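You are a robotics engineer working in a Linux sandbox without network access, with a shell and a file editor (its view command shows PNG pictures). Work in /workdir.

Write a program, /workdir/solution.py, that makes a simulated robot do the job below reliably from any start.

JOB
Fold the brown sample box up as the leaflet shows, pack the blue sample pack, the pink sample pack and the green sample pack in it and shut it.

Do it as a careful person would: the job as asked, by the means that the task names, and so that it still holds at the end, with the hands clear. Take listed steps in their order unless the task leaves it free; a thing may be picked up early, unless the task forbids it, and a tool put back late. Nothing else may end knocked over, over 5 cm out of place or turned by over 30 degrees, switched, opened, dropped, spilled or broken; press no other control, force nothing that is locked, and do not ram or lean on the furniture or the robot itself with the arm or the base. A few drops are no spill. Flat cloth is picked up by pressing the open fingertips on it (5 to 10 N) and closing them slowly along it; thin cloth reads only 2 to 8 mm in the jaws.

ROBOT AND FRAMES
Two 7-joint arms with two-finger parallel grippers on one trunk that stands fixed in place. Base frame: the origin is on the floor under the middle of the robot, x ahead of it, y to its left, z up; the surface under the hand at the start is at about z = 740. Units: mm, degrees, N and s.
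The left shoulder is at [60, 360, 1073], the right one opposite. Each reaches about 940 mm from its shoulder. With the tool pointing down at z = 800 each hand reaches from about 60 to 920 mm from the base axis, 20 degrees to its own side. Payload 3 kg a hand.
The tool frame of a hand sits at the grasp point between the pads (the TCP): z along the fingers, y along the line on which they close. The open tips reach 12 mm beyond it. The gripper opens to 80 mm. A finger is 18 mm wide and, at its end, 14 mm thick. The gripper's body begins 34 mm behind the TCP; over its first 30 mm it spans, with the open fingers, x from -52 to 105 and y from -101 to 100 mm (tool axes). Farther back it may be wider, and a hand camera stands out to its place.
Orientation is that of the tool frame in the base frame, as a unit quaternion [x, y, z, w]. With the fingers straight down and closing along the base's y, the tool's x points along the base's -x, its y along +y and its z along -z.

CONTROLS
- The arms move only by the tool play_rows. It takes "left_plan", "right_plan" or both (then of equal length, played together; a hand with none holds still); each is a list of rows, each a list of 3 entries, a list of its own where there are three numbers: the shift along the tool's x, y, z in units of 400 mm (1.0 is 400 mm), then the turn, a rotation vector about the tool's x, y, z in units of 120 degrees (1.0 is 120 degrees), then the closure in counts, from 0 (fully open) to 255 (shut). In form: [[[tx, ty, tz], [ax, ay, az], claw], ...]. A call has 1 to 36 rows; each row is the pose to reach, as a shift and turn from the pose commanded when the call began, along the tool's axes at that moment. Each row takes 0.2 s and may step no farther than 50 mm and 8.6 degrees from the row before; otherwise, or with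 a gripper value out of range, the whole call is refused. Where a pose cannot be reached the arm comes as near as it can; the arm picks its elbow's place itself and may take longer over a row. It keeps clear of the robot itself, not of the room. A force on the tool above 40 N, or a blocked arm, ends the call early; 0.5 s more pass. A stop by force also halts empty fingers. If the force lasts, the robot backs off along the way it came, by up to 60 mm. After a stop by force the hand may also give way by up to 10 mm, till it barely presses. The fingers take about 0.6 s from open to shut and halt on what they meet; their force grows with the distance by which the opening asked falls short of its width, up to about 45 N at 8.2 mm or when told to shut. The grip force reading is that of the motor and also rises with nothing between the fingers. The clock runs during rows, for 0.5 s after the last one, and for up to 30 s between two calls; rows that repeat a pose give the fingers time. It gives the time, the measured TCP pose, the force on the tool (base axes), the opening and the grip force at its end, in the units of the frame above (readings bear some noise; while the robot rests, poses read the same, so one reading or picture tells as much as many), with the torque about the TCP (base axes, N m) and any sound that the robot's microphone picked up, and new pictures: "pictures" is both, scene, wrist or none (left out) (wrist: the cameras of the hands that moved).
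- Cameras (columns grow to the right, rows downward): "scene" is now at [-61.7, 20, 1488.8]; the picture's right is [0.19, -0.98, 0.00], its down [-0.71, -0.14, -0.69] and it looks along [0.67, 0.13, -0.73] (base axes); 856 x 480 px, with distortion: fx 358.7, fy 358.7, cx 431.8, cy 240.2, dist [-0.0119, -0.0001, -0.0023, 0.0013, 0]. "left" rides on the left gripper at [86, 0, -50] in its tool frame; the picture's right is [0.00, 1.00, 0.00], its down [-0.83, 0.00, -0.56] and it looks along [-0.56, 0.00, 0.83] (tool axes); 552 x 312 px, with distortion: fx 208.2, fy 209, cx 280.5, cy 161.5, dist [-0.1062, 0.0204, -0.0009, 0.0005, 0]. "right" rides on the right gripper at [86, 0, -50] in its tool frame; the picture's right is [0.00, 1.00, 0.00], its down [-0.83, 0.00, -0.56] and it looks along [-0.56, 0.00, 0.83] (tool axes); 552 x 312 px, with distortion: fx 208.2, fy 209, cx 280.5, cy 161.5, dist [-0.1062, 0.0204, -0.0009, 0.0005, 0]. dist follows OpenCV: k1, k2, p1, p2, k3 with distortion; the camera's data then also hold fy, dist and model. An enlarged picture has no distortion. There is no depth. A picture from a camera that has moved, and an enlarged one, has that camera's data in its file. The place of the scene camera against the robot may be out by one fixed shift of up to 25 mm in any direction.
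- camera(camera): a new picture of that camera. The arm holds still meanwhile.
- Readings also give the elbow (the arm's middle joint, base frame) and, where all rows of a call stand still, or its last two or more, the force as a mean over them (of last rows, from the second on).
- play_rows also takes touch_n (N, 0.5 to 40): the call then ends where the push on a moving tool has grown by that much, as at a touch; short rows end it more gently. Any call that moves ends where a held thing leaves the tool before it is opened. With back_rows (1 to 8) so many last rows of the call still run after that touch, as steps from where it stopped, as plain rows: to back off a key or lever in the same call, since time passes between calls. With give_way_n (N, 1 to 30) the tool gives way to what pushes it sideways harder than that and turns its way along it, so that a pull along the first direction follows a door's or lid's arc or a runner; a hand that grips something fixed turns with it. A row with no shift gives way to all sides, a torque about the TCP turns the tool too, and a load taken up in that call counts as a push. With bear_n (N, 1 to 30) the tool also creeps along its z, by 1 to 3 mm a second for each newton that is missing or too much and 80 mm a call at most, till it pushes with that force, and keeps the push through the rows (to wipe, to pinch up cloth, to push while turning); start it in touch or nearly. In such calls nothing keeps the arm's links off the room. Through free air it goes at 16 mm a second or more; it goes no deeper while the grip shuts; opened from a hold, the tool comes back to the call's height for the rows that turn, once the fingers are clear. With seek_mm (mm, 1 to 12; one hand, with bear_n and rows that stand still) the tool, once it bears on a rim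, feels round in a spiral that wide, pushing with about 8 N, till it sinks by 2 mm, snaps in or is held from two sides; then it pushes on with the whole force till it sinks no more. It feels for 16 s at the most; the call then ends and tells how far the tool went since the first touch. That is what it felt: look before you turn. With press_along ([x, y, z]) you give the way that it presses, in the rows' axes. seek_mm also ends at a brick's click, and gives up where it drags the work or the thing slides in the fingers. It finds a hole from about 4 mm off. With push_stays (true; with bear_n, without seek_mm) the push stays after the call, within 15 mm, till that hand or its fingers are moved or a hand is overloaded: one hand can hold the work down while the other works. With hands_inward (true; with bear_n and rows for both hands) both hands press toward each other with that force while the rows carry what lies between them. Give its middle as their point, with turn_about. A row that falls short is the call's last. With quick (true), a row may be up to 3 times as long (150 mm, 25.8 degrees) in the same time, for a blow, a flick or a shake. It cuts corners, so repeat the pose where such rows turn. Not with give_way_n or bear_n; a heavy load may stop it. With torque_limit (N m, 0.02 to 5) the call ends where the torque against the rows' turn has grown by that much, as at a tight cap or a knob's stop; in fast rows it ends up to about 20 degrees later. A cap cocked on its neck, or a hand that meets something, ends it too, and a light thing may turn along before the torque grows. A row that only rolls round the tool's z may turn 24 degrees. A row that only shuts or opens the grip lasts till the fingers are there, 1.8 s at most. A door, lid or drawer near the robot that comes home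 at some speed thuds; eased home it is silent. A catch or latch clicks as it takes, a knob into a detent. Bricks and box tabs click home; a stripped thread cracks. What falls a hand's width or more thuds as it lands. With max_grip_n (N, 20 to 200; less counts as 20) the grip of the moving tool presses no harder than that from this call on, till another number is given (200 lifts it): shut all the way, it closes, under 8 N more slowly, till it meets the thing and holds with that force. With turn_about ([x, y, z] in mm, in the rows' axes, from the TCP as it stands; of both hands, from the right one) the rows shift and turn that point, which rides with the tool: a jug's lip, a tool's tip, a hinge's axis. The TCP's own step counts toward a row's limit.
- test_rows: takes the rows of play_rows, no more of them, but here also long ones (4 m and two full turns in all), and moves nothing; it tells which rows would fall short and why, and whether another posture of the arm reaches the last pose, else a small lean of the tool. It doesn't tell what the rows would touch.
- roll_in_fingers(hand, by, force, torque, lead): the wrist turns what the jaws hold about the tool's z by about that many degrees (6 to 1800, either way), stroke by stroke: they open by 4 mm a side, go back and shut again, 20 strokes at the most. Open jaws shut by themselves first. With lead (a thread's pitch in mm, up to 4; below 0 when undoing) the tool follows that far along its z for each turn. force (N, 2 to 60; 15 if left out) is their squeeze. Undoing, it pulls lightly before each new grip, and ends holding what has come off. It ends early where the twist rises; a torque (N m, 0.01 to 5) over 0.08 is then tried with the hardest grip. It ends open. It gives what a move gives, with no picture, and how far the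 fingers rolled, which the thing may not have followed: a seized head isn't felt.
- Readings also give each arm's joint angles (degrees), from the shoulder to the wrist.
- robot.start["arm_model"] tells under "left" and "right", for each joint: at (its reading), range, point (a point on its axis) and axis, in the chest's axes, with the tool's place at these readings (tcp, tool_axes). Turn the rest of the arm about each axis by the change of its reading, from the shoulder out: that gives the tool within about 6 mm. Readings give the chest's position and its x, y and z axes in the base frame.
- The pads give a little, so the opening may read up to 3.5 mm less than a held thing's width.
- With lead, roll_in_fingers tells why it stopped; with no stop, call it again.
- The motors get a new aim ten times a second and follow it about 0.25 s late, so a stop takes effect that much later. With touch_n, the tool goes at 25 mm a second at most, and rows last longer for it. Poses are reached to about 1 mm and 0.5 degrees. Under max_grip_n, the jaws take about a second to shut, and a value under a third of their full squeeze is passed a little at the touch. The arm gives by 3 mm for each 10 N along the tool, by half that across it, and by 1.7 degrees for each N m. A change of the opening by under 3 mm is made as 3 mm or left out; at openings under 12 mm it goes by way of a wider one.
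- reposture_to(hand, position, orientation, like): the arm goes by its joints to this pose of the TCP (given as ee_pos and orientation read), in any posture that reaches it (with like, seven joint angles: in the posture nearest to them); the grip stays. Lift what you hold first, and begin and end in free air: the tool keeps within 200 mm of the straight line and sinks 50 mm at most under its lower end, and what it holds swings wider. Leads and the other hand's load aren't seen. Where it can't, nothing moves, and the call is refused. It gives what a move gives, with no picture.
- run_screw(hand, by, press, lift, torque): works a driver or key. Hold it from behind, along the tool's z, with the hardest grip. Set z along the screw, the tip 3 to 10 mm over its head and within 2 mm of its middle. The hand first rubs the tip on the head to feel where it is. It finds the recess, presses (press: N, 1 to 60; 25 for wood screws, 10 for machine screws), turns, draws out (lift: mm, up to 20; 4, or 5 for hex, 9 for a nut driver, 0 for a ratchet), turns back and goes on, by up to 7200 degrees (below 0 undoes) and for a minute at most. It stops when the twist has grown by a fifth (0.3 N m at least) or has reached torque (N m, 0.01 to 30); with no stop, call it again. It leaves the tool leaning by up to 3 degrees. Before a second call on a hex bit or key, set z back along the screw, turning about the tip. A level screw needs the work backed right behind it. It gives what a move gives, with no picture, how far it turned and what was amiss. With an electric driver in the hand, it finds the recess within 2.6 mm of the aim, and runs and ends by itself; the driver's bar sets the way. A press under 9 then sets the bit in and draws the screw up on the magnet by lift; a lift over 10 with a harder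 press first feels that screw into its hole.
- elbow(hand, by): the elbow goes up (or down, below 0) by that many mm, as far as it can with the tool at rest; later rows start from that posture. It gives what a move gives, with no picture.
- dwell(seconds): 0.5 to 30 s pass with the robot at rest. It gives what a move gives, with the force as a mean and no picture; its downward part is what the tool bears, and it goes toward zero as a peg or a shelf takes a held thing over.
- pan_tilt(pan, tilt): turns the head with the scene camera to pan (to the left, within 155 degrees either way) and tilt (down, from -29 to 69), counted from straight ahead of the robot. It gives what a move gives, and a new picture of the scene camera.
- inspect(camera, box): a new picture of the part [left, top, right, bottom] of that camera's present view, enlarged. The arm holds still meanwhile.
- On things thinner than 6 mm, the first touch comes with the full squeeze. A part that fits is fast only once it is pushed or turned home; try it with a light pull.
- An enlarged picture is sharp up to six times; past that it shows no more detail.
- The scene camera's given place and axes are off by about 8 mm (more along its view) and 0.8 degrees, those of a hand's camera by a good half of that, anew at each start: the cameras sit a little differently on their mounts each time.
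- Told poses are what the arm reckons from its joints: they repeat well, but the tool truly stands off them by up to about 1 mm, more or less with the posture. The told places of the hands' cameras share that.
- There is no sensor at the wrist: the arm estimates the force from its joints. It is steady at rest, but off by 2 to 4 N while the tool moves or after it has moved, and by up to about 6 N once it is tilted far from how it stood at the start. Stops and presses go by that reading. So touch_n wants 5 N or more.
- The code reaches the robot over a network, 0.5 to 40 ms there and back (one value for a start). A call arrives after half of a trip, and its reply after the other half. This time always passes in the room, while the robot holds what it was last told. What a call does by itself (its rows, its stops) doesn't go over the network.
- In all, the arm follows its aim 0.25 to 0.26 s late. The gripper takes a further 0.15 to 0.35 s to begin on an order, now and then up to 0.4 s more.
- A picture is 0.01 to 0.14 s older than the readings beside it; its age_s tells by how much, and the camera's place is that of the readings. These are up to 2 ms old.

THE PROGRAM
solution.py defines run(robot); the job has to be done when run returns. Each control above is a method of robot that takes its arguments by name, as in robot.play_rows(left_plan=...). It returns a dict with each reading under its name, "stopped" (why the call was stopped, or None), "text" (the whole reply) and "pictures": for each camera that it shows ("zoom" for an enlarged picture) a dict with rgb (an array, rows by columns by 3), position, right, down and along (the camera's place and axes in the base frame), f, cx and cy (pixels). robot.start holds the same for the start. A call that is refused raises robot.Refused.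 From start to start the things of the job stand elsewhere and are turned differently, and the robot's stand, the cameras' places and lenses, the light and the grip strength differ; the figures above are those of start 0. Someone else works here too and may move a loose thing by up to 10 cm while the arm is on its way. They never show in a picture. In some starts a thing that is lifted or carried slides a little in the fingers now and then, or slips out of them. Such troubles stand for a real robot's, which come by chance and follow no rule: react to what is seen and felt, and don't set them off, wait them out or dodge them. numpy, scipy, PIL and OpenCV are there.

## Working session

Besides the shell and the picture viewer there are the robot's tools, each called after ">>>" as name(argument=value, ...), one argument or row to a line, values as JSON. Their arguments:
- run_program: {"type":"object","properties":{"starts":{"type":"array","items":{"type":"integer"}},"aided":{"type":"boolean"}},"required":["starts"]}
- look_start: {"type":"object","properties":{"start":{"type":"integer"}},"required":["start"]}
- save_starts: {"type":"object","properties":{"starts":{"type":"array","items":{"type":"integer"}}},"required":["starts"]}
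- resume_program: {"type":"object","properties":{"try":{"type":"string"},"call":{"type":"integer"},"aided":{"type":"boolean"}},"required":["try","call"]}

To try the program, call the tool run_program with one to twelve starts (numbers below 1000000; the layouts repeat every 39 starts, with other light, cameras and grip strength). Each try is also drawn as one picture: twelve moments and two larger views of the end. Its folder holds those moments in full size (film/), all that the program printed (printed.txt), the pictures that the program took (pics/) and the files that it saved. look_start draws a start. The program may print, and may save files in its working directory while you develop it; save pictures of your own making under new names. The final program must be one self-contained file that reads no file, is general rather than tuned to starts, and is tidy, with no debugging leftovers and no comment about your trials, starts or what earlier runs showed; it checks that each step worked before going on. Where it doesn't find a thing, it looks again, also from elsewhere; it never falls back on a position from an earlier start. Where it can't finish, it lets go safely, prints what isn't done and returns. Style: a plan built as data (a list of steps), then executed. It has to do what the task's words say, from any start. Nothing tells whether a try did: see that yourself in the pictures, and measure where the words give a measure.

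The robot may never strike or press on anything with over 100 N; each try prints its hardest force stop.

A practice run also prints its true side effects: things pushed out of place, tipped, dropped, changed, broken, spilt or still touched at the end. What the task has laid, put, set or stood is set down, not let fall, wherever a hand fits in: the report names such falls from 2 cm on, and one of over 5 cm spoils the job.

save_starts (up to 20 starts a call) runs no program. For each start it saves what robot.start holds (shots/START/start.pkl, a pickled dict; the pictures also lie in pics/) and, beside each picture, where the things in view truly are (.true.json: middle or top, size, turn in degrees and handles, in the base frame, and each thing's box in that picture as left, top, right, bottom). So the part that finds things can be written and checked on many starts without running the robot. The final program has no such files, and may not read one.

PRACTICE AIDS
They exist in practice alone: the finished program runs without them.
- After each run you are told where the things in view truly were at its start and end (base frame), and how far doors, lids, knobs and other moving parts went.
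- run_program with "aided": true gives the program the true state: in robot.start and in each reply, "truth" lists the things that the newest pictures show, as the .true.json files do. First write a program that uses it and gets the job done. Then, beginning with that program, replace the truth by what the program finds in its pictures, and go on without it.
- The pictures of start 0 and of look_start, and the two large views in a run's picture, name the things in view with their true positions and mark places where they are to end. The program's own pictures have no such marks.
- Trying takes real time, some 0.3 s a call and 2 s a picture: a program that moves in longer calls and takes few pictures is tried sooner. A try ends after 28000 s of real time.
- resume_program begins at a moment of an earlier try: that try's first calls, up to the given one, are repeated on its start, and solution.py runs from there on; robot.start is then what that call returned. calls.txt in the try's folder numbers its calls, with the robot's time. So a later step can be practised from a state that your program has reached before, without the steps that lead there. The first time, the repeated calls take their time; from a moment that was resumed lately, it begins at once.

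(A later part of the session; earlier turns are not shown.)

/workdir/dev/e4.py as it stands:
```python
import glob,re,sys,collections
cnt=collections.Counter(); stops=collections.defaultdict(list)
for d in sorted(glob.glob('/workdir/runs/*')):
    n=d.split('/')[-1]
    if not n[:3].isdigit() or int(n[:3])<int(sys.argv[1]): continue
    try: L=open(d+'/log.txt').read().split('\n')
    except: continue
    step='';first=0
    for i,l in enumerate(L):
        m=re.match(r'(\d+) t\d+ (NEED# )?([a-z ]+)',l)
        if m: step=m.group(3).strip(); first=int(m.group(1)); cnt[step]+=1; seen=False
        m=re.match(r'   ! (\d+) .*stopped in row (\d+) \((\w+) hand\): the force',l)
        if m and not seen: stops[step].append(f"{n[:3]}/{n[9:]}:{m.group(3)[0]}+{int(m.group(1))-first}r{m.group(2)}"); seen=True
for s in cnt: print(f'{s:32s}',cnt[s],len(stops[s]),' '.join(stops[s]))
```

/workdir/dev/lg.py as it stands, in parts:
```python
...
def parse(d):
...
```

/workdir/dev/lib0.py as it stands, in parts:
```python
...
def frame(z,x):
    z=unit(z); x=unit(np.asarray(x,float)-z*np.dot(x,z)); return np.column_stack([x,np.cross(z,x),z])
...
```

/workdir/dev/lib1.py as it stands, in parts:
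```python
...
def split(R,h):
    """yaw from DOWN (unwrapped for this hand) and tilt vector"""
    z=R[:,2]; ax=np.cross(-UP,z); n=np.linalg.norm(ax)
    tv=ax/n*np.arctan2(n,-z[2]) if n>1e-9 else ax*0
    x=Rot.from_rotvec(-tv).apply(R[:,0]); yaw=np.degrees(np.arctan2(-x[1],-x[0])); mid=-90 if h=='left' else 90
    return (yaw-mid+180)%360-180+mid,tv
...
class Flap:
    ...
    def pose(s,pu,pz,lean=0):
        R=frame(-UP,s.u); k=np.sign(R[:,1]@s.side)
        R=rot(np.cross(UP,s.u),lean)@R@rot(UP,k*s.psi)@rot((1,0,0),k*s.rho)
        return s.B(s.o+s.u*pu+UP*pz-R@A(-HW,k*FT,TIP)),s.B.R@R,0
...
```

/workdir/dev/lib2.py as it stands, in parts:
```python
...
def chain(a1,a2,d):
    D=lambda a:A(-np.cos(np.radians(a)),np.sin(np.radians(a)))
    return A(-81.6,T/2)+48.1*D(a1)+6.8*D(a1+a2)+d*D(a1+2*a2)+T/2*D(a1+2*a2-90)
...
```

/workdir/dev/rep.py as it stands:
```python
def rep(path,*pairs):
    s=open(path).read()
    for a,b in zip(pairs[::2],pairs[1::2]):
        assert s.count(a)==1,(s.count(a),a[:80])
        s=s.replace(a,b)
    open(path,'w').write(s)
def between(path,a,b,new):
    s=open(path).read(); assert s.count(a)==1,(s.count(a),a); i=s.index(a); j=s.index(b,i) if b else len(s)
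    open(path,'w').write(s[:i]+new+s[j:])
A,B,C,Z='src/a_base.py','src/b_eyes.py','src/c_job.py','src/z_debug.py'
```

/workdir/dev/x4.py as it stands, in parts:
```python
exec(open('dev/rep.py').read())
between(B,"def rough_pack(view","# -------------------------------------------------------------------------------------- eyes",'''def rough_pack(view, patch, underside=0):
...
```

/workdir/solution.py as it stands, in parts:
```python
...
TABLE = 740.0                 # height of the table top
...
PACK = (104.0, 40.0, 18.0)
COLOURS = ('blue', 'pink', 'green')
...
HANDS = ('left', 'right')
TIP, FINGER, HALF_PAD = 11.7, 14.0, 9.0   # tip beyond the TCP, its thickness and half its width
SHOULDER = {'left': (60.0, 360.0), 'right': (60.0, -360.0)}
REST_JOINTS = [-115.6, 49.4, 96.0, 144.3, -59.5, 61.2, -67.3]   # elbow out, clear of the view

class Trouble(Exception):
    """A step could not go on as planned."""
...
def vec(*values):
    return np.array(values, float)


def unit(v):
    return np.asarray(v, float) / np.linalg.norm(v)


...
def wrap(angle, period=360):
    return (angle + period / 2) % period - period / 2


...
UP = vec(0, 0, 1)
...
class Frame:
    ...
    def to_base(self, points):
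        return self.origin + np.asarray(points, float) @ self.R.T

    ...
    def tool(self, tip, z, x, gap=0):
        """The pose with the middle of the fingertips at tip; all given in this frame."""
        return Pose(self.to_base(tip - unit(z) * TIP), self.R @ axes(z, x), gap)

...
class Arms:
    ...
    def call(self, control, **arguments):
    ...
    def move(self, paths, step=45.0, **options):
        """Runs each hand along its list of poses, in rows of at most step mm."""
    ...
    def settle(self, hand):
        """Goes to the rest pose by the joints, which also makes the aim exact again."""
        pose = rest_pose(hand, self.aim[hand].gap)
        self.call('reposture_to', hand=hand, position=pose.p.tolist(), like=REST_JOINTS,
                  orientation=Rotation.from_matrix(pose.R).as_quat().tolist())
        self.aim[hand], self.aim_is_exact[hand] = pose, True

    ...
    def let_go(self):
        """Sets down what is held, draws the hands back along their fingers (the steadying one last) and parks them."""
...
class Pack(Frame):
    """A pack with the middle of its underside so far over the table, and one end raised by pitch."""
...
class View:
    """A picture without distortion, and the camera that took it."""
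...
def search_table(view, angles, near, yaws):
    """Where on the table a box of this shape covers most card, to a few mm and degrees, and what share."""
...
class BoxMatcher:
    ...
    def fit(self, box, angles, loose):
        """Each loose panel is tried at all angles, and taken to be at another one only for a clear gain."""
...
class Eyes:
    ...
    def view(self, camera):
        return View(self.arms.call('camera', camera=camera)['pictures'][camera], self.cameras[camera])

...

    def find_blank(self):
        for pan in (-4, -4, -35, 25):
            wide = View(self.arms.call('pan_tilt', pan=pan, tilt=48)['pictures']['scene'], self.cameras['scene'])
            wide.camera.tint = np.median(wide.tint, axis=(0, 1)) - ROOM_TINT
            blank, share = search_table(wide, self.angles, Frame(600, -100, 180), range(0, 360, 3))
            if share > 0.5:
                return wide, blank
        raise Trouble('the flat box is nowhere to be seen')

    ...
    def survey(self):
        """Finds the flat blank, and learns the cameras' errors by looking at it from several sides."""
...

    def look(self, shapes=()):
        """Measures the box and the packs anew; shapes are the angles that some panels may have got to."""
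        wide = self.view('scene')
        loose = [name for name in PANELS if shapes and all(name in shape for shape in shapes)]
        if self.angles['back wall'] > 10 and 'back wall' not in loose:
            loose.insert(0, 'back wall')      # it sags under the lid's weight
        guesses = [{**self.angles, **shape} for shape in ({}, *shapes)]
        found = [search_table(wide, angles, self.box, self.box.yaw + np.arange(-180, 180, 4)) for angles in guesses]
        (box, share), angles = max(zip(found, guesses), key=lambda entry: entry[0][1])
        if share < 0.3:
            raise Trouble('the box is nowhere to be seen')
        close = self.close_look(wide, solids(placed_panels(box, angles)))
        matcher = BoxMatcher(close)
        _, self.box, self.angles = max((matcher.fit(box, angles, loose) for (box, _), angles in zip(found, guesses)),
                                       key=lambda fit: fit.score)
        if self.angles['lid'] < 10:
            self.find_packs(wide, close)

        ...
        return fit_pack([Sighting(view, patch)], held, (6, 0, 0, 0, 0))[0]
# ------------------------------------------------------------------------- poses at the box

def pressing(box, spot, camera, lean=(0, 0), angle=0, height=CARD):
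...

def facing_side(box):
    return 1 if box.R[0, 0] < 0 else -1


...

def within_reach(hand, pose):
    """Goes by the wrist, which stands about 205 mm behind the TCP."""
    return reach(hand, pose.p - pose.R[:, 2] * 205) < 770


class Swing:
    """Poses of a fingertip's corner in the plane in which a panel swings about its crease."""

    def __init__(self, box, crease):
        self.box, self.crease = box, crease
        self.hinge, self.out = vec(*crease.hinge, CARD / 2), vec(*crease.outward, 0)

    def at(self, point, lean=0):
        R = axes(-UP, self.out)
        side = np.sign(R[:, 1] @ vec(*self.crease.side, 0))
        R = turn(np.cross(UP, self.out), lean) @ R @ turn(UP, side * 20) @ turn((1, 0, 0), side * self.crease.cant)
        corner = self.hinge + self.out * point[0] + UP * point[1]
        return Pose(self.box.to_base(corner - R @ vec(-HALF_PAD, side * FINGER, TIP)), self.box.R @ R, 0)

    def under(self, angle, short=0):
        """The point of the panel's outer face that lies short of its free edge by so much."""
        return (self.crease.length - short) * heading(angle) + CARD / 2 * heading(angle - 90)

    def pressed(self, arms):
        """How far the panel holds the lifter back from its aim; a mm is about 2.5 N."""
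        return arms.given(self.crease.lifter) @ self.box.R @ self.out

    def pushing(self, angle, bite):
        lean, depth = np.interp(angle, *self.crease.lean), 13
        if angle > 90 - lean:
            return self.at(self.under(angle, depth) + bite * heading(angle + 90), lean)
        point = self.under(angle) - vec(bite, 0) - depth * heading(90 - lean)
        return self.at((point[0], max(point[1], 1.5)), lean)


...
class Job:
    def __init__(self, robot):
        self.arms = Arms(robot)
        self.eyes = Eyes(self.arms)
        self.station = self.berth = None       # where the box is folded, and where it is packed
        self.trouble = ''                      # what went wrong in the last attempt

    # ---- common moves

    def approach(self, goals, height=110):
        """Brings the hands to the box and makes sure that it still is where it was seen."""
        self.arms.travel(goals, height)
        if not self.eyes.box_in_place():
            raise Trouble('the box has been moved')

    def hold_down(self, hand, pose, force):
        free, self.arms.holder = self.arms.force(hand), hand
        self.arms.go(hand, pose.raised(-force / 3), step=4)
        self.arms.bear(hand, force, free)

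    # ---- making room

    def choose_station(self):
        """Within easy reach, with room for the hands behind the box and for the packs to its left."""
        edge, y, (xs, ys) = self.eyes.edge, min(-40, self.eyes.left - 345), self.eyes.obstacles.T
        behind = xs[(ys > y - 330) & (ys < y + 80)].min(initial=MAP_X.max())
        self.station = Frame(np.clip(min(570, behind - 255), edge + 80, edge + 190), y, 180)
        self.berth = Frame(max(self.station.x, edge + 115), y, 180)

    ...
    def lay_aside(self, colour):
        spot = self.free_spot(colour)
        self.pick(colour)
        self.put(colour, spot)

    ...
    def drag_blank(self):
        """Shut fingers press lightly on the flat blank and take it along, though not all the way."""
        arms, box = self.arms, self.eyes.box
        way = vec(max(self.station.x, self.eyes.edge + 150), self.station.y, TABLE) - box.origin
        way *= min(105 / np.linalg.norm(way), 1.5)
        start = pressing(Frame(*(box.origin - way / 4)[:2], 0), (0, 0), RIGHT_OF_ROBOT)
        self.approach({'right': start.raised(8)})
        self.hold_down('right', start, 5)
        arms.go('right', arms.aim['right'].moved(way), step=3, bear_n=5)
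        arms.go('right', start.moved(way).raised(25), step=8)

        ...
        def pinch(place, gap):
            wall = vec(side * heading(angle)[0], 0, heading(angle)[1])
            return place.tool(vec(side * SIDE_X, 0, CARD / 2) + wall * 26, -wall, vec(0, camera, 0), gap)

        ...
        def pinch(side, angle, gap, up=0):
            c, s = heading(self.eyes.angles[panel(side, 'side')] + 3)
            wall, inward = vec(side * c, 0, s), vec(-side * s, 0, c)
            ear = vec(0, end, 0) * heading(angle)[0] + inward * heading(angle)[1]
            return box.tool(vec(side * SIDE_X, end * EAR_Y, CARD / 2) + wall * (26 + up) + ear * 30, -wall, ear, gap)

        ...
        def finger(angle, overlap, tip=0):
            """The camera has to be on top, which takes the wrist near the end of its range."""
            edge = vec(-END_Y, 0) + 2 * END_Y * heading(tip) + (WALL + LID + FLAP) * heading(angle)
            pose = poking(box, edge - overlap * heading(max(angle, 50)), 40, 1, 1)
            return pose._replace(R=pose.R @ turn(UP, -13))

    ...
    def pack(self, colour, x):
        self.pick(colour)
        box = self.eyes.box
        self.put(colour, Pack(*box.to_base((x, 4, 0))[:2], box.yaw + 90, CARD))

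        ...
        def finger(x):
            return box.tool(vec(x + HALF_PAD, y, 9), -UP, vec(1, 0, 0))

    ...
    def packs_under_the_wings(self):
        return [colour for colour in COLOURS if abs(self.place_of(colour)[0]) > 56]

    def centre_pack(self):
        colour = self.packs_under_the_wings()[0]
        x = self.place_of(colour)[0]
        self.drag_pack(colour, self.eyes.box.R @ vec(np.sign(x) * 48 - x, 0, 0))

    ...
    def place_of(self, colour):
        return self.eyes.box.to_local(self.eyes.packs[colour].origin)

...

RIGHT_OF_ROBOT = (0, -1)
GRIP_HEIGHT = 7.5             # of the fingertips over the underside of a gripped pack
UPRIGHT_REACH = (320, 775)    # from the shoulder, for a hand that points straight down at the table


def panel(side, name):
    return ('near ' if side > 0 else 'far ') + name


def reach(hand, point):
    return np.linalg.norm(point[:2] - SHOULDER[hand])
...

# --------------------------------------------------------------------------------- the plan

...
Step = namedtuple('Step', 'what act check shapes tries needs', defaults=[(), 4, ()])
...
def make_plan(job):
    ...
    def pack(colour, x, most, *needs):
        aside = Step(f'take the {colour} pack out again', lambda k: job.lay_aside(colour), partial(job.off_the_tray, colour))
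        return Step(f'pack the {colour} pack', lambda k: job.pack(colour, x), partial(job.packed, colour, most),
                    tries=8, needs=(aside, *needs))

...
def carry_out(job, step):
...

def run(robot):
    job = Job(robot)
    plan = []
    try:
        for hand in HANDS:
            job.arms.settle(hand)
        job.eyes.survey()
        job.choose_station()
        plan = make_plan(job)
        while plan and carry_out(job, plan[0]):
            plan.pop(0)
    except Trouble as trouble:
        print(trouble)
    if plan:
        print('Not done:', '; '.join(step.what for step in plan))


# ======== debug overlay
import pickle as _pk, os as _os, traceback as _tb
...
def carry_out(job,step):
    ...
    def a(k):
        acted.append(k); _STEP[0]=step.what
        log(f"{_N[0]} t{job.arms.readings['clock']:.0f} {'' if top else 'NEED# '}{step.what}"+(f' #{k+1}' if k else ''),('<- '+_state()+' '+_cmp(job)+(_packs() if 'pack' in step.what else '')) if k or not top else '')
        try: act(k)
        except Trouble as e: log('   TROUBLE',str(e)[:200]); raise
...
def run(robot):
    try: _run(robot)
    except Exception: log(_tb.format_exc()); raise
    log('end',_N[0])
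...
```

```bash
cd /workdir && for s in 61 65; do awk '/fold the back ears in *$/{f=1} f{print; n++} /TROUBLE/{if(f)exit}' runs/103_start$s/log.txt | sed -E 's/ (NFE|FFE)[0-9]+//g; s/w0.0 g..//g' | cut -c1-150; done;  awk '/shut the lid *$/{f=1} f{print; n++} /TROUBLE/{if(f)exit}' runs/103_start56/log.txt | sed -E 's/ (NS|FS|NBE|FBE|NFE|FFE|WT|IW|NW|FW)[0-9]+//g; s/w0.0 g..//g' | cut -c1-150; python3 dev/e4.py 077
```

```text
157 t273 fold the back ears in 
      158 L[-0.3 -152.8 21.8] f[-0.3 -1.0 -1.2]  R[-101.1 108.6 73.1] f[-0.3 -1.0 1.1] w30.1 g0 box(552,-41,180) NS79 FS79
      160 L[-0.2 -153.0 16.0] f[4.5 -5.2 15.9]  box(552,-41,180) NS79 FS79
      161 L[-0.2 -153.0 16.0] f[5.2 -5.7 18.6]  box(552,-41,180) NS79 FS79
      162 R[-95.8 108.1 39.4] f[0.4 0.2 0.6] w30.1 g0 box(552,-41,180) NS79 FS79
      163 R[-96.8 109.0 38.9] f[-1.6 1.6 0.2] w2.5 g45 box(551,-41,179) NS79 FS83
      164 R[-69.3 70.4 42.2] f[-3.0 6.4 1.3] w2.5 g45 box(550,-41,179) NS79 FS83 FBE110
   ! 165 stopped in row 5 (left hand): the force on the tool passed its limit a : 1, the hardest at 40 N
      165 R[-77.0 58.0 42.1] f[0.5 1.0 2.1] w2.5 g45 box(555,-34,175,t1) NS79 FS79 FBE134 FW-3
   TROUBLE stopped in row 5 (left hand): the force on the tool passed its limit at 40 N (the readings are from after the stop); the commanded pose is 
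151 t257 fold the back ears in 
      152 L[0.2 -153.1 21.8] f[-1.8 0.6 0.5]  R[-101.1 108.8 72.0] f[1.9 -0.5 0.9] w30.1 g0 box(495,-42,180) NS79 FS79
   ! 154 stopped in row 4 (left hand): the force on the tool passed its limit a : 1, the hardest at 40 N
      154 L[-0.2 -153.6 16.8] f[-1.6 -0.1 -0.7] w3.5 g4 box(495,-42,180) NS79 FS79
   TROUBLE stopped in row 4 (left hand): the force on the tool passed its limit at 40 N (the readings are from after the stop); the commanded pose is 
352 t676 shut the lid 
      353 L[0.2 -94.6 64.7] f[1.3 0.9 0.2]  R[0.1 310.1 47.3] f[-0.4 1.1 0.3]  box(578,-44,178) F52 BW32
      355 L[0.0 -94.9 56.4] f[1.2 -0.4 7.3]  box(578,-44,178) F52 BW32
      356 L[0.0 -95.0 56.3] f[1.7 -0.5 8.4]  box(578,-44,178) F52 BW32
      357 L[0.0 -95.0 56.2] f[2.2 -0.8 10.6]  box(578,-44,178) F52 BW32
      358 R[-0.8 26.0 124.7] f[1.3 2.1 1.1]  box(578,-44,178) F52 BW90 L44
      359 R[-0.4 38.8 111.3] f[0.5 1.8 3.3]  box(579,-44,178) F52 BW90 L44
      360 R[-0.6 73.3 69.2] f[-0.0 4.1 1.1] w59.6 g0 box(579,-44,178) F52 BW90 L48
   ! 361 stopped in row 2 (left hand): the force on the tool passed its limit a : 1, the hardest at 40 N
      361 L[0.3 -96.0 56.4] f[0.5 -0.6 1.7] w9.6 g0 box(579,-43,177) F52 BW90 L47
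   TROUBLE stopped in row 2 (left hand): the force on the tool passed its limit at 40 N (the readings are from after the stop); the commanded pose is 
clear the packs off the work place 99 0 
bring the blank within reach     7 0 
fold the near side up            66 3 077/114:r+10r2 077/92:l+11r3 091/51:l+9r2
lay the blank square             59 0 
fold the far side up             62 0 
fold the front ears in           61 3 077/114:r+6r1 077/87:r+14r5 091/45:r+5r1
fold the back ears in            63 4 077/100:l+8r5 091/59:l+8r5 103/61:l+8r5 103/65:l+3r4
lift the front wall              60 0 
roll the inner wall over         77 8 091/41:l+7r5 091/41:l+7r3 096/41:l+25r1 096/41:l+7r6 096/41:l+6r33 098/41:r+3r4 098/41:r+7r4 103/63:l+12r4
press the back ears in           59 0 
fold the near wing up            76 0 
fold the far wing up             79 3 093/40:l+89r5 093/40:l+90r5 095/40:l+154r3
put the blank back               12 0 
fold the flap up                 62 0 
raise the back wall              64 0 
pack the blue pack               61 0 
pack the pink pack               68 0 
make room for the green pack     56 0 
pack the green pack              58 0 
leave room for the wings         56 0 
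shut the lid                     80 18 081/109:l+8r2 081/115:r+7r10 081/115:r+9r9 081/115:r+7r9 081/115:r+7r9 083/540:l+7r12 083/540:r+5r17 091/45:r+1r17 091/45:r+1r18 091/45:r+1r18 091/45:r+1r18 091/45:r+1r18 091/47:r+1r18 091/47:r+1r18 091/47:r+1r18 091/47:r+1r18 091/47:r+1r18 103/56:l+9r2
set the tray well on the table   19 0 
set the tray down                37 0 
put the tray back                2 0 
```

```bash
cd /workdir && python3 - <<'E'
exec(open('dev/rep.py').read())
s=open(C).read()
i=s.index("RIGHT_OF_ROBOT = (0, -1)"); j=s.index("# --------------------------------------------------------------------------------- the plan")
s=s[:i]+s[j:]
s=s.replace("# ------------------------------------------------------------------------- poses at the box\n",'''

# ------------------------------------------------------------------- reach, and poses at a pack

def reach(hand, point):
    return np.linalg.norm(point[:2] - SHOULDER[hand])


def within_reach(hand, pose):
    """Goes by the wrist, which stands about 205 mm behind the TCP."""
    return reach(hand, pose.p - pose.R[:, 2] * 205) < 770


def in_upright_reach(point, margin=0):
    return UPRIGHT_REACH[0] + margin < reach('left', point) < UPRIGHT_REACH[1] - margin


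def footprint(frame, length=PACK[0], width=PACK[1]):
    return frame.to_base([(a * length / 2, b * width / 2, 0) for a in (-1, 1) for b in (-1, 1)])


def jaws_round(pack):
    """The footprint of jaws that stand open 8 mm to either side of the pack."""
    return footprint(pack, 2 * HALF_PAD, PACK[1] + 2 * (8 + FINGER))


def grasp(pack, gap):
    camera = 1 if abs(wrap(pack.yaw - 80)) < 90 else -1
    return pack.tool(vec(0, 0, pack.underside + GRIP_HEIGHT), -UP, vec(camera, 0, 0), gap)


# ------------------------------------------------------------------------- poses at the box
''',1)
open(C,'w').write(s)
rep(C,'''def within_reach(hand, pose):
    """Goes by the wrist, which stands about 205 mm behind the TCP."""
    return reach(hand, pose.p - pose.R[:, 2] * 205) < 770


class Swing:''','class Swing:',
'''def facing_side(box):''','''def panel(side, name):
    return ('near ' if side > 0 else 'far ') + name


def facing_side(box):''',
"""        colour = self.packs_under_the_wings()[0]
""","""        colour = max(COLOURS, key=lambda c: abs(self.place_of(c)[0]))
""")
between(C,"def run(robot):",None,'''def run(robot):
    job = Job(robot)
    try:
        job.look_round()
    except Trouble as trouble:
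        print(f'Nothing is done: {trouble}')
        job.withdraw()
        return
    plan = make_plan(job)
    try:
        while plan and carry_out(job, plan[0]):
            plan.pop(0)
    except Trouble as trouble:
        print(trouble)
        job.withdraw()
    if plan:
        print('Not done:', '; '.join(step.what for step in plan))
''')
rep(C,"""    # ---- common moves
""",'''    # ---- common moves

    def look_round(self):
        for hand in HANDS:
            self.arms.settle(hand)
        self.eyes.survey()
        self.choose_station()

    def withdraw(self):
        with suppress(Trouble):
            self.arms.let_go()
''')
rep(A,"""REST_JOINTS =""","""UPRIGHT_REACH = (320, 775)    # from the shoulder, for a hand that points straight down at the table
GRIP_HEIGHT = 7.5             # of the fingertips over the underside of a gripped pack
RIGHT_OF_ROBOT = (0, -1)
REST_JOINTS =""")
rep(B,'''    def find_blank(self):
        for pan in (-4, -4, -35, 25):
            wide = View(self.arms.call('pan_tilt', pan=pan, tilt=48)['pictures']['scene'], self.cameras['scene'])
            wide.camera.tint''','''    def panned_views(self):
        for pan in (-4, -4, -35, 25):
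            yield View(self.arms.call('pan_tilt', pan=pan, tilt=48)['pictures']['scene'], self.cameras['scene'])

    def find_blank(self):
        for wide in self.panned_views():
            wide.camera.tint''',
'''    def look(self, shapes=()):
        """Measures the box and the packs anew; shapes are the angles that some panels may have got to."""
        wide = self.view('scene')
''','''    def find_box(self, guesses):
        """A wide view that shows the box and, for each guess at its angles, its rough place and how well it fits."""
        for wide in chain([self.view('scene')], self.panned_views()):
            found = [(*search_table(wide, angles, self.box, self.box.yaw + np.arange(-180, 180, 4)), angles)
                     for angles in guesses]
            if max(share for _, share, _ in found) > 0.3:
                return wide, found
        raise Trouble('the box is nowhere to be seen')

    def look(self, shapes=()):
        """Measures the box and the packs anew; shapes are the angles that some panels may have got to."""
''','''        guesses = [{**self.angles, **shape} for shape in ({}, *shapes)]
        found = [search_table(wide, angles, self.box, self.box.yaw + np.arange(-180, 180, 4)) for angles in guesses]
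        (box, share), angles = max(zip(found, guesses), key=lambda entry: entry[0][1])
        if share < 0.3:
            raise Trouble('the box is nowhere to be seen')
''','''        wide, found = self.find_box([{**self.angles, **shape} for shape in ({}, *shapes)])
        box, _, angles = max(found, key=lambda entry: entry[1])
''','''        _, self.box, self.angles = max((matcher.fit(box, angles, loose) for (box, _), angles in zip(found, guesses)),
                                       key=lambda fit: fit.score)
''','''        fits = [matcher.fit(box, angles, loose) for box, _, angles in found]
        _, self.box, self.angles = max(fits, key=lambda fit: fit.score)
''')
E
./fin; awk 'length>120{print FILENAME": "FNR": "$0}' src/[abc]_{base,eyes,job}.py 2>/dev/null; python3 -m pyflakes solution.py 2>&1 | head; grep -n "#" solution.py | grep -v "# ----" | cut -c1-170
```

```text
1699 solution.py
src/b_eyes.py: 121:     return cv2.remap(image, grid, None, cv2.INTER_LINEAR, borderValue=outside).reshape(pixels.shape[:-1] + image.shape[2:])
src/b_eyes.py: 163:         self.K = np.array([(picture['f'], 0, picture['cx']), (0, picture.get('fy', picture['f']), picture['cy']), (0, 0, 1)])
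src/b_eyes.py: 385:         return View(self.arms.call('inspect', camera='scene', box=self.window)['pictures']['zoom'], self.cameras['scene'])
src/b_eyes.py: 536:         held = Pack(*pose.p[:2], np.degrees(np.arctan2(pose.R[1, 0], pose.R[0, 0])), pose.p[2] - TABLE - TIP - GRIP_HEIGHT)
src/c_job.py: 427:         start, rolled = min(self.eyes.angles['front wall'], 60), self.eyes.angles['wall top'] + self.eyes.angles['inner wall']
src/c_job.py: 502:         arms.move({'left': [pinch(tip, 0, tip / 10) for _, _, tip in course], 'right': [finger(*c) for c in course]}, step=8)
src/c_job.py: 544:             lean = unit(SHOULDER['left'] - pack.origin[:2]) * np.sign(reach('left', pack.origin) - np.mean(UPRIGHT_REACH))
src/c_job.py: 748: LID_SHAPES = [{'back wall': wall, 'lid': lid, 'flap': flap} for wall, lid, flap in ((88, 93, 87), (48, 40, 58), (46, 22, 54))]
src/c_job.py: 766:         aside = Step(f'take the {colour} pack out again', lambda k: job.lay_aside(colour), partial(job.off_the_tray, colour))
python3.13: No module named pyflakes
17:TABLE = 740.0                 # height of the table top
18:CARD = 2.7                    # thickness of the card
22:# The blank, as distances from the middle of the floor or between creases.
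26:# The hands.
28:TIP, FINGER, HALF_PAD = 11.7, 14.0, 9.0   # tip beyond the TCP, its thickness and half its width
30:UPRIGHT_REACH = (320, 775)    # from the shoulder, for a hand that points straight down at the table
31:GRIP_HEIGHT = 7.5             # of the fingertips over the underside of a gripped pack
33:REST_JOINTS = [-115.6, 49.4, 96.0, 144.3, -59.5, 61.2, -67.3]   # elbow out, clear of the view
166:        self.holder = 'right'     # the hand that steadies the work
326:# Each panel's parent and its outline on the flat blank, from one end of its crease to the other.
327:# The crease between the floor and the back wall stays on the table, and their angles count from it.
416:# A tint is a pair of log colour ratios, which shade and exposure leave alone; these count from the table's.
418:ROOM_TINT = (0.065, 0.05)       # the median of a wide view
421:GRID = 4.0       # mm per cell in a map of the table
619:    front = xs[3 + np.argmax(np.convolve(steps, np.ones(5), 'same'))] + 12     # its front face is in view too
630:    for colour in ('pink', 'green', 'blue'):       # blue comes last: all labels have a blue band
634:        most = 450       # mm2
683:        self.edge = self.left = self.box = None     # the table's front edge and left edge, the box frame
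684:        self.obstacles = None                       # points taken up by the leaflet, or beyond the table
686:        self.window = self.card_seen = None         # the last close look at the box
773:            loose.insert(0, 'back wall')      # it sags under the lid's weight
920:# A panel that is swung up by the lifter while the other hand holds the card down at spot, leaning
921:# away by slant.  The lifter cants toward side so that one corner of its tips leads, and leans
922:# outward as the panel rises (lean: angles of the panel, leans at them).
1000:        self.station = self.berth = None       # where the box is folded, and where it is packed
1001:        self.trouble = ''                      # what went wrong in the last attempt
1151:            # By the table's edge the fingertip has to pass just over the table: it feels the card's height.
1161:            # On the table it slides along just touching.
1172:        # Until the crease gives way, too light a press slips and too hard a one rides over the edge.
1173:        # The arm is stiffer when it pulls toward the robot.
1298:        # Where the tabs scrape on the floor, a firm squeeze lifts them.  After that the jaws only
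1299:        # guide the inner wall: squeezed, it could not slide down.
1347:        # The finger draws back as it lifts: pushed edgewise, the lid would buckle at its own crease.
1543:            # A lid that is bent already is pushed low down, or its wings would catch on the ears.
1586:# A step is done when its check holds; act(attempt) is tried until then, at most tries times.  Its
1587:# shapes are angles at which it may leave panels; those that all of them name are measured after it.
1588:# Its needs are steps that set right whatever has been disturbed since.
1593:RESTING = [{'floor': 0, 'back wall': 35}, {'floor': 32, 'back wall': 0}]    # on its floor, or on its lid
```

```bash
cd /workdir && python3 - <<'E'
exec(open('dev/rep.py').read())
rep(B,"""    return cv2.remap(image, grid, None, cv2.INTER_LINEAR, borderValue=outside).reshape(pixels.shape[:-1] + image.shape[2:])
""","""    values = cv2.remap(image, grid, None, cv2.INTER_LINEAR, borderValue=outside)
    return values.reshape(pixels.shape[:-1] + image.shape[2:])
""","""        self.K = np.array([(picture['f'], 0, picture['cx']), (0, picture.get('fy', picture['f']), picture['cy']), (0, 0, 1)])
""","""        fx, fy = picture['f'], picture.get('fy', picture['f'])
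        self.K = np.array([(fx, 0, picture['cx']), (0, fy, picture['cy']), (0, 0, 1)])
""","""        return View(self.arms.call('inspect', camera='scene', box=self.window)['pictures']['zoom'], self.cameras['scene'])
""","""        reply = self.arms.call('inspect', camera='scene', box=self.window)
        return View(reply['pictures']['zoom'], self.cameras['scene'])
""","""        held = Pack(*pose.p[:2], np.degrees(np.arctan2(pose.R[1, 0], pose.R[0, 0])), pose.p[2] - TABLE - TIP - GRIP_HEIGHT)
""","""        yaw = np.degrees(np.arctan2(pose.R[1, 0], pose.R[0, 0]))
        held = Pack(*pose.p[:2], yaw, pose.p[2] - TABLE - TIP - GRIP_HEIGHT)
""")
rep(C,"""        arms, box = self.arms, self.eyes.box
        start, rolled = min(self.eyes.angles['front wall'], 60), self.eyes.angles['wall top'] + self.eyes.angles['inner wall']
""","""        arms, box, angles = self.arms, self.eyes.box, self.eyes.angles
        start, rolled = min(angles['front wall'], 60), angles['wall top'] + angles['inner wall']
""","""        arms.move({'left': [pinch(tip, 0, tip / 10) for _, _, tip in course], 'right': [finger(*c) for c in course]}, step=8)
""","""        arms.move({'left': [pinch(tip, 0, tip / 10) for _, _, tip in course],
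                   'right': [finger(*c) for c in course]}, step=8)
""","""            lean = unit(SHOULDER['left'] - pack.origin[:2]) * np.sign(reach('left', pack.origin) - np.mean(UPRIGHT_REACH))
""","""            too_far = np.sign(reach('left', pack.origin) - np.mean(UPRIGHT_REACH))
            lean = unit(SHOULDER['left'] - pack.origin[:2]) * too_far
""","""LID_SHAPES = [{'back wall': wall, 'lid': lid, 'flap': flap} for wall, lid, flap in ((88, 93, 87), (48, 40, 58), (46, 22, 54))]
""","""LID_SHAPES = [{'back wall': wall, 'lid': lid, 'flap': flap}
              for wall, lid, flap in ((88, 93, 87), (48, 40, 58), (46, 22, 54))]
""","""        aside = Step(f'take the {colour} pack out again', lambda k: job.lay_aside(colour), partial(job.off_the_tray, colour))
""","""        aside = Step(f'take the {colour} pack out again', lambda k: job.lay_aside(colour),
                     partial(job.off_the_tray, colour))
""")
E
./fin; python3 - <<'E'
import ast,re,collections
s=open('/workdir/solution.py').read(); t=ast.parse(s)
names=collections.Counter(re.findall(r'[A-Za-z_]\w*',s))
for n in ast.walk(t):
    if isinstance(n,(ast.FunctionDef,ast.ClassDef)) and names[n.name]<2: print('unused',n.name)
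    if isinstance(n,ast.Name) and isinstance(n.ctx,ast.Store) and names[n.id]<2: print('unused',n.id)
for f in ast.walk(t):
    if isinstance(f,ast.FunctionDef):
        st={n.id for n in ast.walk(f) if isinstance(n,ast.Name) and isinstance(n.ctx,ast.Store)}|{a.arg for a in f.args.args}
        ld={n.id for n in ast.walk(f) if isinstance(n,ast.Name) and isinstance(n.ctx,ast.Load)}
        if st-ld-{'_','self'}: print(f.name,st-ld)
print(max(map(len,s.split('\n'))))
E
python3 -c "import solution"
```

```text
1707 solution.py
unused run
120
```

>>> run_program(
  starts=[1014,1015,1017,1019,1021,1024,1027,1030,1034,1039,1041,1044],
)

```text
start 1014: the program ran to its end; ended at 782 s after 412 calls; force stops 0; side effects: none; picture: runs/104_start1014/film.png
truly, at the start (base frame, mm): brown sample box middle [584.0, -14.0, 741.0], turned 164.0 degrees; blue sample pack middle [631.0, 333.0, 749.0], turned -32.0 degrees; brown sample box inside top [584.0, -16.0, 743.0], turned 164.0 degrees; pink sample pack middle [495.0, 218.0, 749.0], turned 74.0 degrees; green sample pack middle [853.0, 239.0, 749.0], turned -73.0 degrees; brown sample box back wall middle [555.0, -116.0, 741.0], turned to -0.0 degrees (shut 90.0, open 0.0); brown sample box left back ear middle [666.0, -147.0, 741.0], turned to 0.0 degrees (shut 90.0, open 0.0); brown sample box lid middle [527.0, -212.0, 741.0], turned to -0.0 degrees (shut 90.0, open 0.0); brown sample box left side middle [695.0, -46.0, 741.0], turned to 0.0 degrees (shut 90.0, open 0.0); brown sample box left lid wing middle [627.0, -245.0, 741.0], turned to 0.0 degrees (shut 90.0, open 0.0); brown sample box right back ear middle [444.0, -83.0, 741.0], turned to 0.0 degrees (shut 90.0, open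 0.0); brown sample box right front ear middle [503.0, 121.0, 741.0], turned to -0.0 degrees (shut 90.0, open 0.0); brown sample box right side middle [473.0, 18.0, 741.0], turned to -0.0 degrees (shut 90.0, open 0.0); brown sample box right lid wing middle [425.0, -186.0, 741.0], turned to 0.0 degrees (shut 90.0, open 0.0); brown sample box front wall middle [613.0, 87.0, 741.0], turned to -0.0 degrees (shut 90.0, open 0.0); brown sample box lid flap middle [500.0, -305.0, 741.0], turned to 0.0 degrees (shut 90.0, open 0.0)
truly, at the end (base frame, mm): brown sample box middle [574.0, -39.0, 741.0], turned 179.0 degrees; blue sample pack middle [622.0, -40.0, 752.0], turned -92.0 degrees; pink sample pack middle [581.0, -41.0, 752.0], turned 88.0 degrees; green sample pack middle [532.0, -38.0, 752.0], turned -91.0 degrees; brown sample box back wall middle [572.0, -122.0, 766.0], turned to 87.5 degrees (shut 90.0, open 0.0); brown sample box left back ear middle [637.0, -118.0, 766.0], turned to 89.6 degrees (shut 90.0, open 0.0)
truly, parts that move: brown sample box back wall turns from 90 (shut) to 0 (open) degrees: -0 at the start, -0.7 to 90.5 on the way, 87.5 at the end; brown sample box left back ear turns from 90 (shut) to 0 (open) degrees: 0 at the start, -7 to 166.1 on the way, 89.6 at the end; brown sample box lid turns from 90 (shut) to 0 (open) degrees: -0 at the start, -1.1 to 94.9 on the way, 94.9 at the end; brown sample box left side turns from 90 (shut) to 0 (open) degrees: 0 at the start, 0 to 137.9 on the way, 89.6 at the end; brown sample box left lid wing turns from 90 (shut) to 0 (open) degrees: 0 at the start, 0 to 160 on the way, 92 at the end; brown sample box right back ear turns from 90 (shut) to 0 (open) degrees: 0 at the start, -8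 to 165.6 on the way, 89.7 at the end; brown sample box right front ear turns from 90 (shut) to 0 (open) degrees: -0 at the start, -8.1 to 137.1 on the way, 89.6 at the end; brown sample box right side turns from 90 (shut) to 0 (open) degrees: -0 at the start, -0 to 138.4 on the way, 89.6 at the end
pack the pink pack: the pink pack is not in the fingers

start 1015: the program ran to its end; ended at 760 s after 393 calls; force stops 0; side effects: none; picture: runs/104_start1015/film.png
truly, at the start (base frame, mm): brown sample box middle [727.0, -223.0, 741.0], turned 174.0 degrees; blue sample pack middle [622.0, 192.0, 749.0], turned -117.0 degrees; brown sample box inside top [726.0, -225.0, 743.0], turned 174.0 degrees; pink sample pack middle [755.0, 189.0, 749.0], turned 67.0 degrees; green sample pack middle [857.0, 241.0, 749.0], turned 100.0 degrees; brown sample box right side middle [612.0, -210.0, 741.0], turned to 0.0 degrees (shut 90.0, open 0.0); brown sample box right back ear middle [600.0, -315.0, 741.0], turned to 0.0 degrees (shut 90.0, open 0.0); brown sample box right front ear middle [623.0, -104.0, 741.0], turned to -0.0 degrees (shut 90.0, open 0.0); brown sample box right lid wing middle [599.0, -420.0, 741.0], turned to 0.0 degrees (shut 90.0, open 0.0); brown sample box back wall middle [715.0, -328.0, 741.0], turned to -0.0 degrees (shut 90.0, open 0.0); brown sample box front wall middle [738.0, -118.0, 741.0], turned to -0.0 degrees (shut 90.0, open 0.0); brown sample box lid middle [704.0, -428.0, 741.0], turned to 0.0 degrees (shut 90.0, open 0.0); brown sample box wall top middle [741.0, -91.0, 741.0], turned to -0.0 degrees (shut 90.0, open 0.0); brown sample box inner wall middle [744.0, -64.0, 741.0], turned to 0.0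 degrees (shut 90.0, open 0.0); brown sample box left side middle [842.0, -235.0, 741.0], turned to 0.0 degrees (shut 90.0, open 0.0)
truly, at the end (base frame, mm): brown sample box middle [650.0, -40.0, 741.0], turned 179.0 degrees; blue sample pack middle [700.0, -47.0, 752.0], turned -93.0 degrees; pink sample pack middle [659.0, -46.0, 752.0], turned 87.0 degrees; green sample pack middle [611.0, -44.0, 752.0], turned 88.0 degrees; brown sample box right back ear middle [584.0, -117.0, 766.0], turned to 89.4 degrees (shut 90.0, open 0.0); brown sample box back wall middle [649.0, -122.0, 766.0], turned to 87.9 degrees (shut 90.0, open 0.0)
truly, parts that move: brown sample box right side turns from 90 (shut) to 0 (open) degrees: 0 at the start, 0 to 136.5 on the way, 89.6 at the end; brown sample box right back ear turns from 90 (shut) to 0 (open) degrees: 0 at the start, -4 to 166.3 on the way, 89.4 at the end; brown sample box right front ear turns from 90 (shut) to 0 (open) degrees: -0 at the start, -4.1 to 137.6 on the way, 89.6 at the end; brown sample box right lid wing turns from 90 (shut) to 0 (open) degrees: 0 at the start, -1.6 to 158.2 on the way, 90.7 at the end; brown sample box back wall turns from 90 (shut) to 0 (open) degrees: -0 at the start, -0.6 to 90.5 on the way, 87.9 at the end; brown sample box front wall turns from 90 (shut) to 0 (open) degrees: -0 at the start, -1 to 90.8 on the way, 89.4 at the end; brown sample box lid turns from 90 (shut) to 0 (open) degrees: 0 at the start, -1.2 to 94.5 on the way, 94.5 at the end; brown sample box wall top turns from 90 (shut) to 0 (open) degrees: -0 at the start, -0.4 to 87.9 on the way, 83.4 at the end

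start 1017: the program ran to its end; ended at 786 s after 427 calls; force stops 1, the hardest at 40 N; side effects: none; picture: runs/104_start1017/film.png
truly, at the start (base frame, mm): brown sample box middle [628.0, -247.0, 741.0], turned 162.0 degrees; blue sample pack middle [483.0, 98.0, 749.0], turned 145.0 degrees; brown sample box inside top [627.0, -248.0, 743.0], turned 162.0 degrees; pink sample pack middle [651.0, 172.0, 749.0], turned -127.0 degrees; green sample pack middle [713.0, 68.0, 749.0], turned -165.0 degrees; brown sample box right side middle [518.0, -210.0, 741.0], turned to 0.0 degrees (shut 90.0, open 0.0); brown sample box right front ear middle [552.0, -108.0, 741.0], turned to -0.0 degrees (shut 90.0, open 0.0); brown sample box right back ear middle [485.0, -310.0, 741.0], turned to 0.0 degrees (shut 90.0, open 0.0); brown sample box front wall middle [661.0, -146.0, 741.0], turned to -0.0 degrees (shut 90.0, open 0.0); brown sample box back wall middle [594.0, -347.0, 741.0], turned to -0.0 degrees (shut 90.0, open 0.0); brown sample box wall top middle [670.0, -120.0, 741.0], turned to -0.0 degrees (shut 90.0, open 0.0); brown sample box inner wall middle [678.0, -95.0, 741.0], turned to 0.0 degrees (shut 90.0, open 0.0); brown sample box right lid wing middle [461.0, -412.0, 741.0], turned to 0.0 degrees (shut 90.0, open 0.0); brown sample box lid middle [562.0, -442.0, 741.0], turned to 0.0 degrees (shut 90.0, open 0.0); brown sample box left side middle [737.0, -283.0, 741.0], turned to 0.0 degrees (shut 90.0, open 0.0); brown sample box left front ear middle [771.0, -181.0, 741.0], turned to -0.0 degrees (shut 90.0, open 0.0)
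truly, at the end (base frame, mm): brown sample box middle [567.0, -40.0, 741.0], turned -180.0 degrees; blue sample pack middle [618.0, -43.0, 752.0], turned 89.0 degrees; pink sample pack middle [577.0, -45.0, 752.0], turned -91.0 degrees; green sample pack middle [525.0, -43.0, 752.0], turned -91.0 degrees; brown sample box right back ear middle [502.0, -118.0, 766.0], turned to 89.8 degrees (shut 90.0, open 0.0); brown sample box back wall middle [567.0, -122.0, 766.0], turned to 87.6 degrees (shut 90.0, open 0.0); brown sample box left back ear middle [632.0, -118.0, 766.0], turned to 89.4 degrees (shut 90.0, open 0.0)
truly, parts that move: brown sample box right side turns from 90 (shut) to 0 (open) degrees: 0 at the start, 0 to 137.4 on the way, 89.6 at the end; brown sample box right front ear turns from 90 (shut) to 0 (open) degrees: -0 at the start, -5.9 to 137.9 on the way, 89.6 at the end; brown sample box right back ear turns from 90 (shut) to 0 (open) degrees: 0 at the start, -5.9 to 168.6 on the way, 89.8 at the end; brown sample box front wall turns from 90 (shut) to 0 (open) degrees: -0 at the start, -0.6 to 90.8 on the way, 89.5 at the end; brown sample box back wall turns from 90 (shut) to 0 (open) degrees: -0 at the start, -1.3 to 90.5 on the way, 87.6 at the end; brown sample box wall top turns from 90 (shut) to 0 (open) degrees: -0 at the start, -0.4 to 87.5 on the way, 82.2 at the end; brown sample box inner wall turns from 90 (shut) to 0 (open) degrees: 0 at the start, 0 to 112 on the way, 96.9 at the end; brown sample box right lid wing turns from 90 (shut) to 0 (open) degrees: 0 at the start, 0 to 154.5 on the way, 88.9 at the end
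fold the front ears in: stopped in row 1 (right hand): the force on the tool passed its limit at 40 N (the readings are from after the stop); the commanded pose is now the measured one

start 1019: the program ran to its end; ended at 695 s after 356 calls; force stops 0; side effects: none; picture: runs/104_start1019/film.png
truly, at the start (base frame, mm): brown sample box middle [666.0, -47.0, 741.0], turned -163.0 degrees; blue sample pack middle [526.0, 204.0, 749.0], turned -141.0 degrees; brown sample box inside top [666.0, -49.0, 743.0], turned -163.0 degrees; pink sample pack middle [645.0, 331.0, 749.0], turned 164.0 degrees; green sample pack middle [768.0, 338.0, 749.0], turned 123.0 degrees; brown sample box right side middle [556.0, -82.0, 741.0], turned to 0.0 degrees (shut 90.0, open 0.0); brown sample box right back ear middle [587.0, -182.0, 741.0], turned to 0.0 degrees (shut 90.0, open 0.0); brown sample box right front ear middle [524.0, 20.0, 741.0], turned to -0.0 degrees (shut 90.0, open 0.0); brown sample box back wall middle [698.0, -148.0, 741.0], turned to -0.0 degrees (shut 90.0, open 0.0); brown sample box front wall middle [634.0, 54.0, 741.0], turned to -0.0 degrees (shut 90.0, open 0.0); brown sample box right lid wing middle [628.0, -279.0, 741.0], turned to 0.0 degrees (shut 90.0, open 0.0); brown sample box wall top middle [626.0, 80.0, 741.0], turned to -0.0 degrees (shut 90.0, open 0.0); brown sample box inner wall middle [618.0, 105.0, 741.0], turned to 0.0 degrees (shut 90.0, open 0.0); brown sample box lid middle [728.0, -244.0, 741.0], turned to 0.0 degrees (shut 90.0, open 0.0); brown sample box left side middle [776.0, -13.0, 741.0], turned to 0.0 degrees (shut 90.0, open 0.0); brown sample box left back ear middle [808.0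, -113.0, 741.0], turned to 0.0 degrees (shut 90.0, open 0.0)
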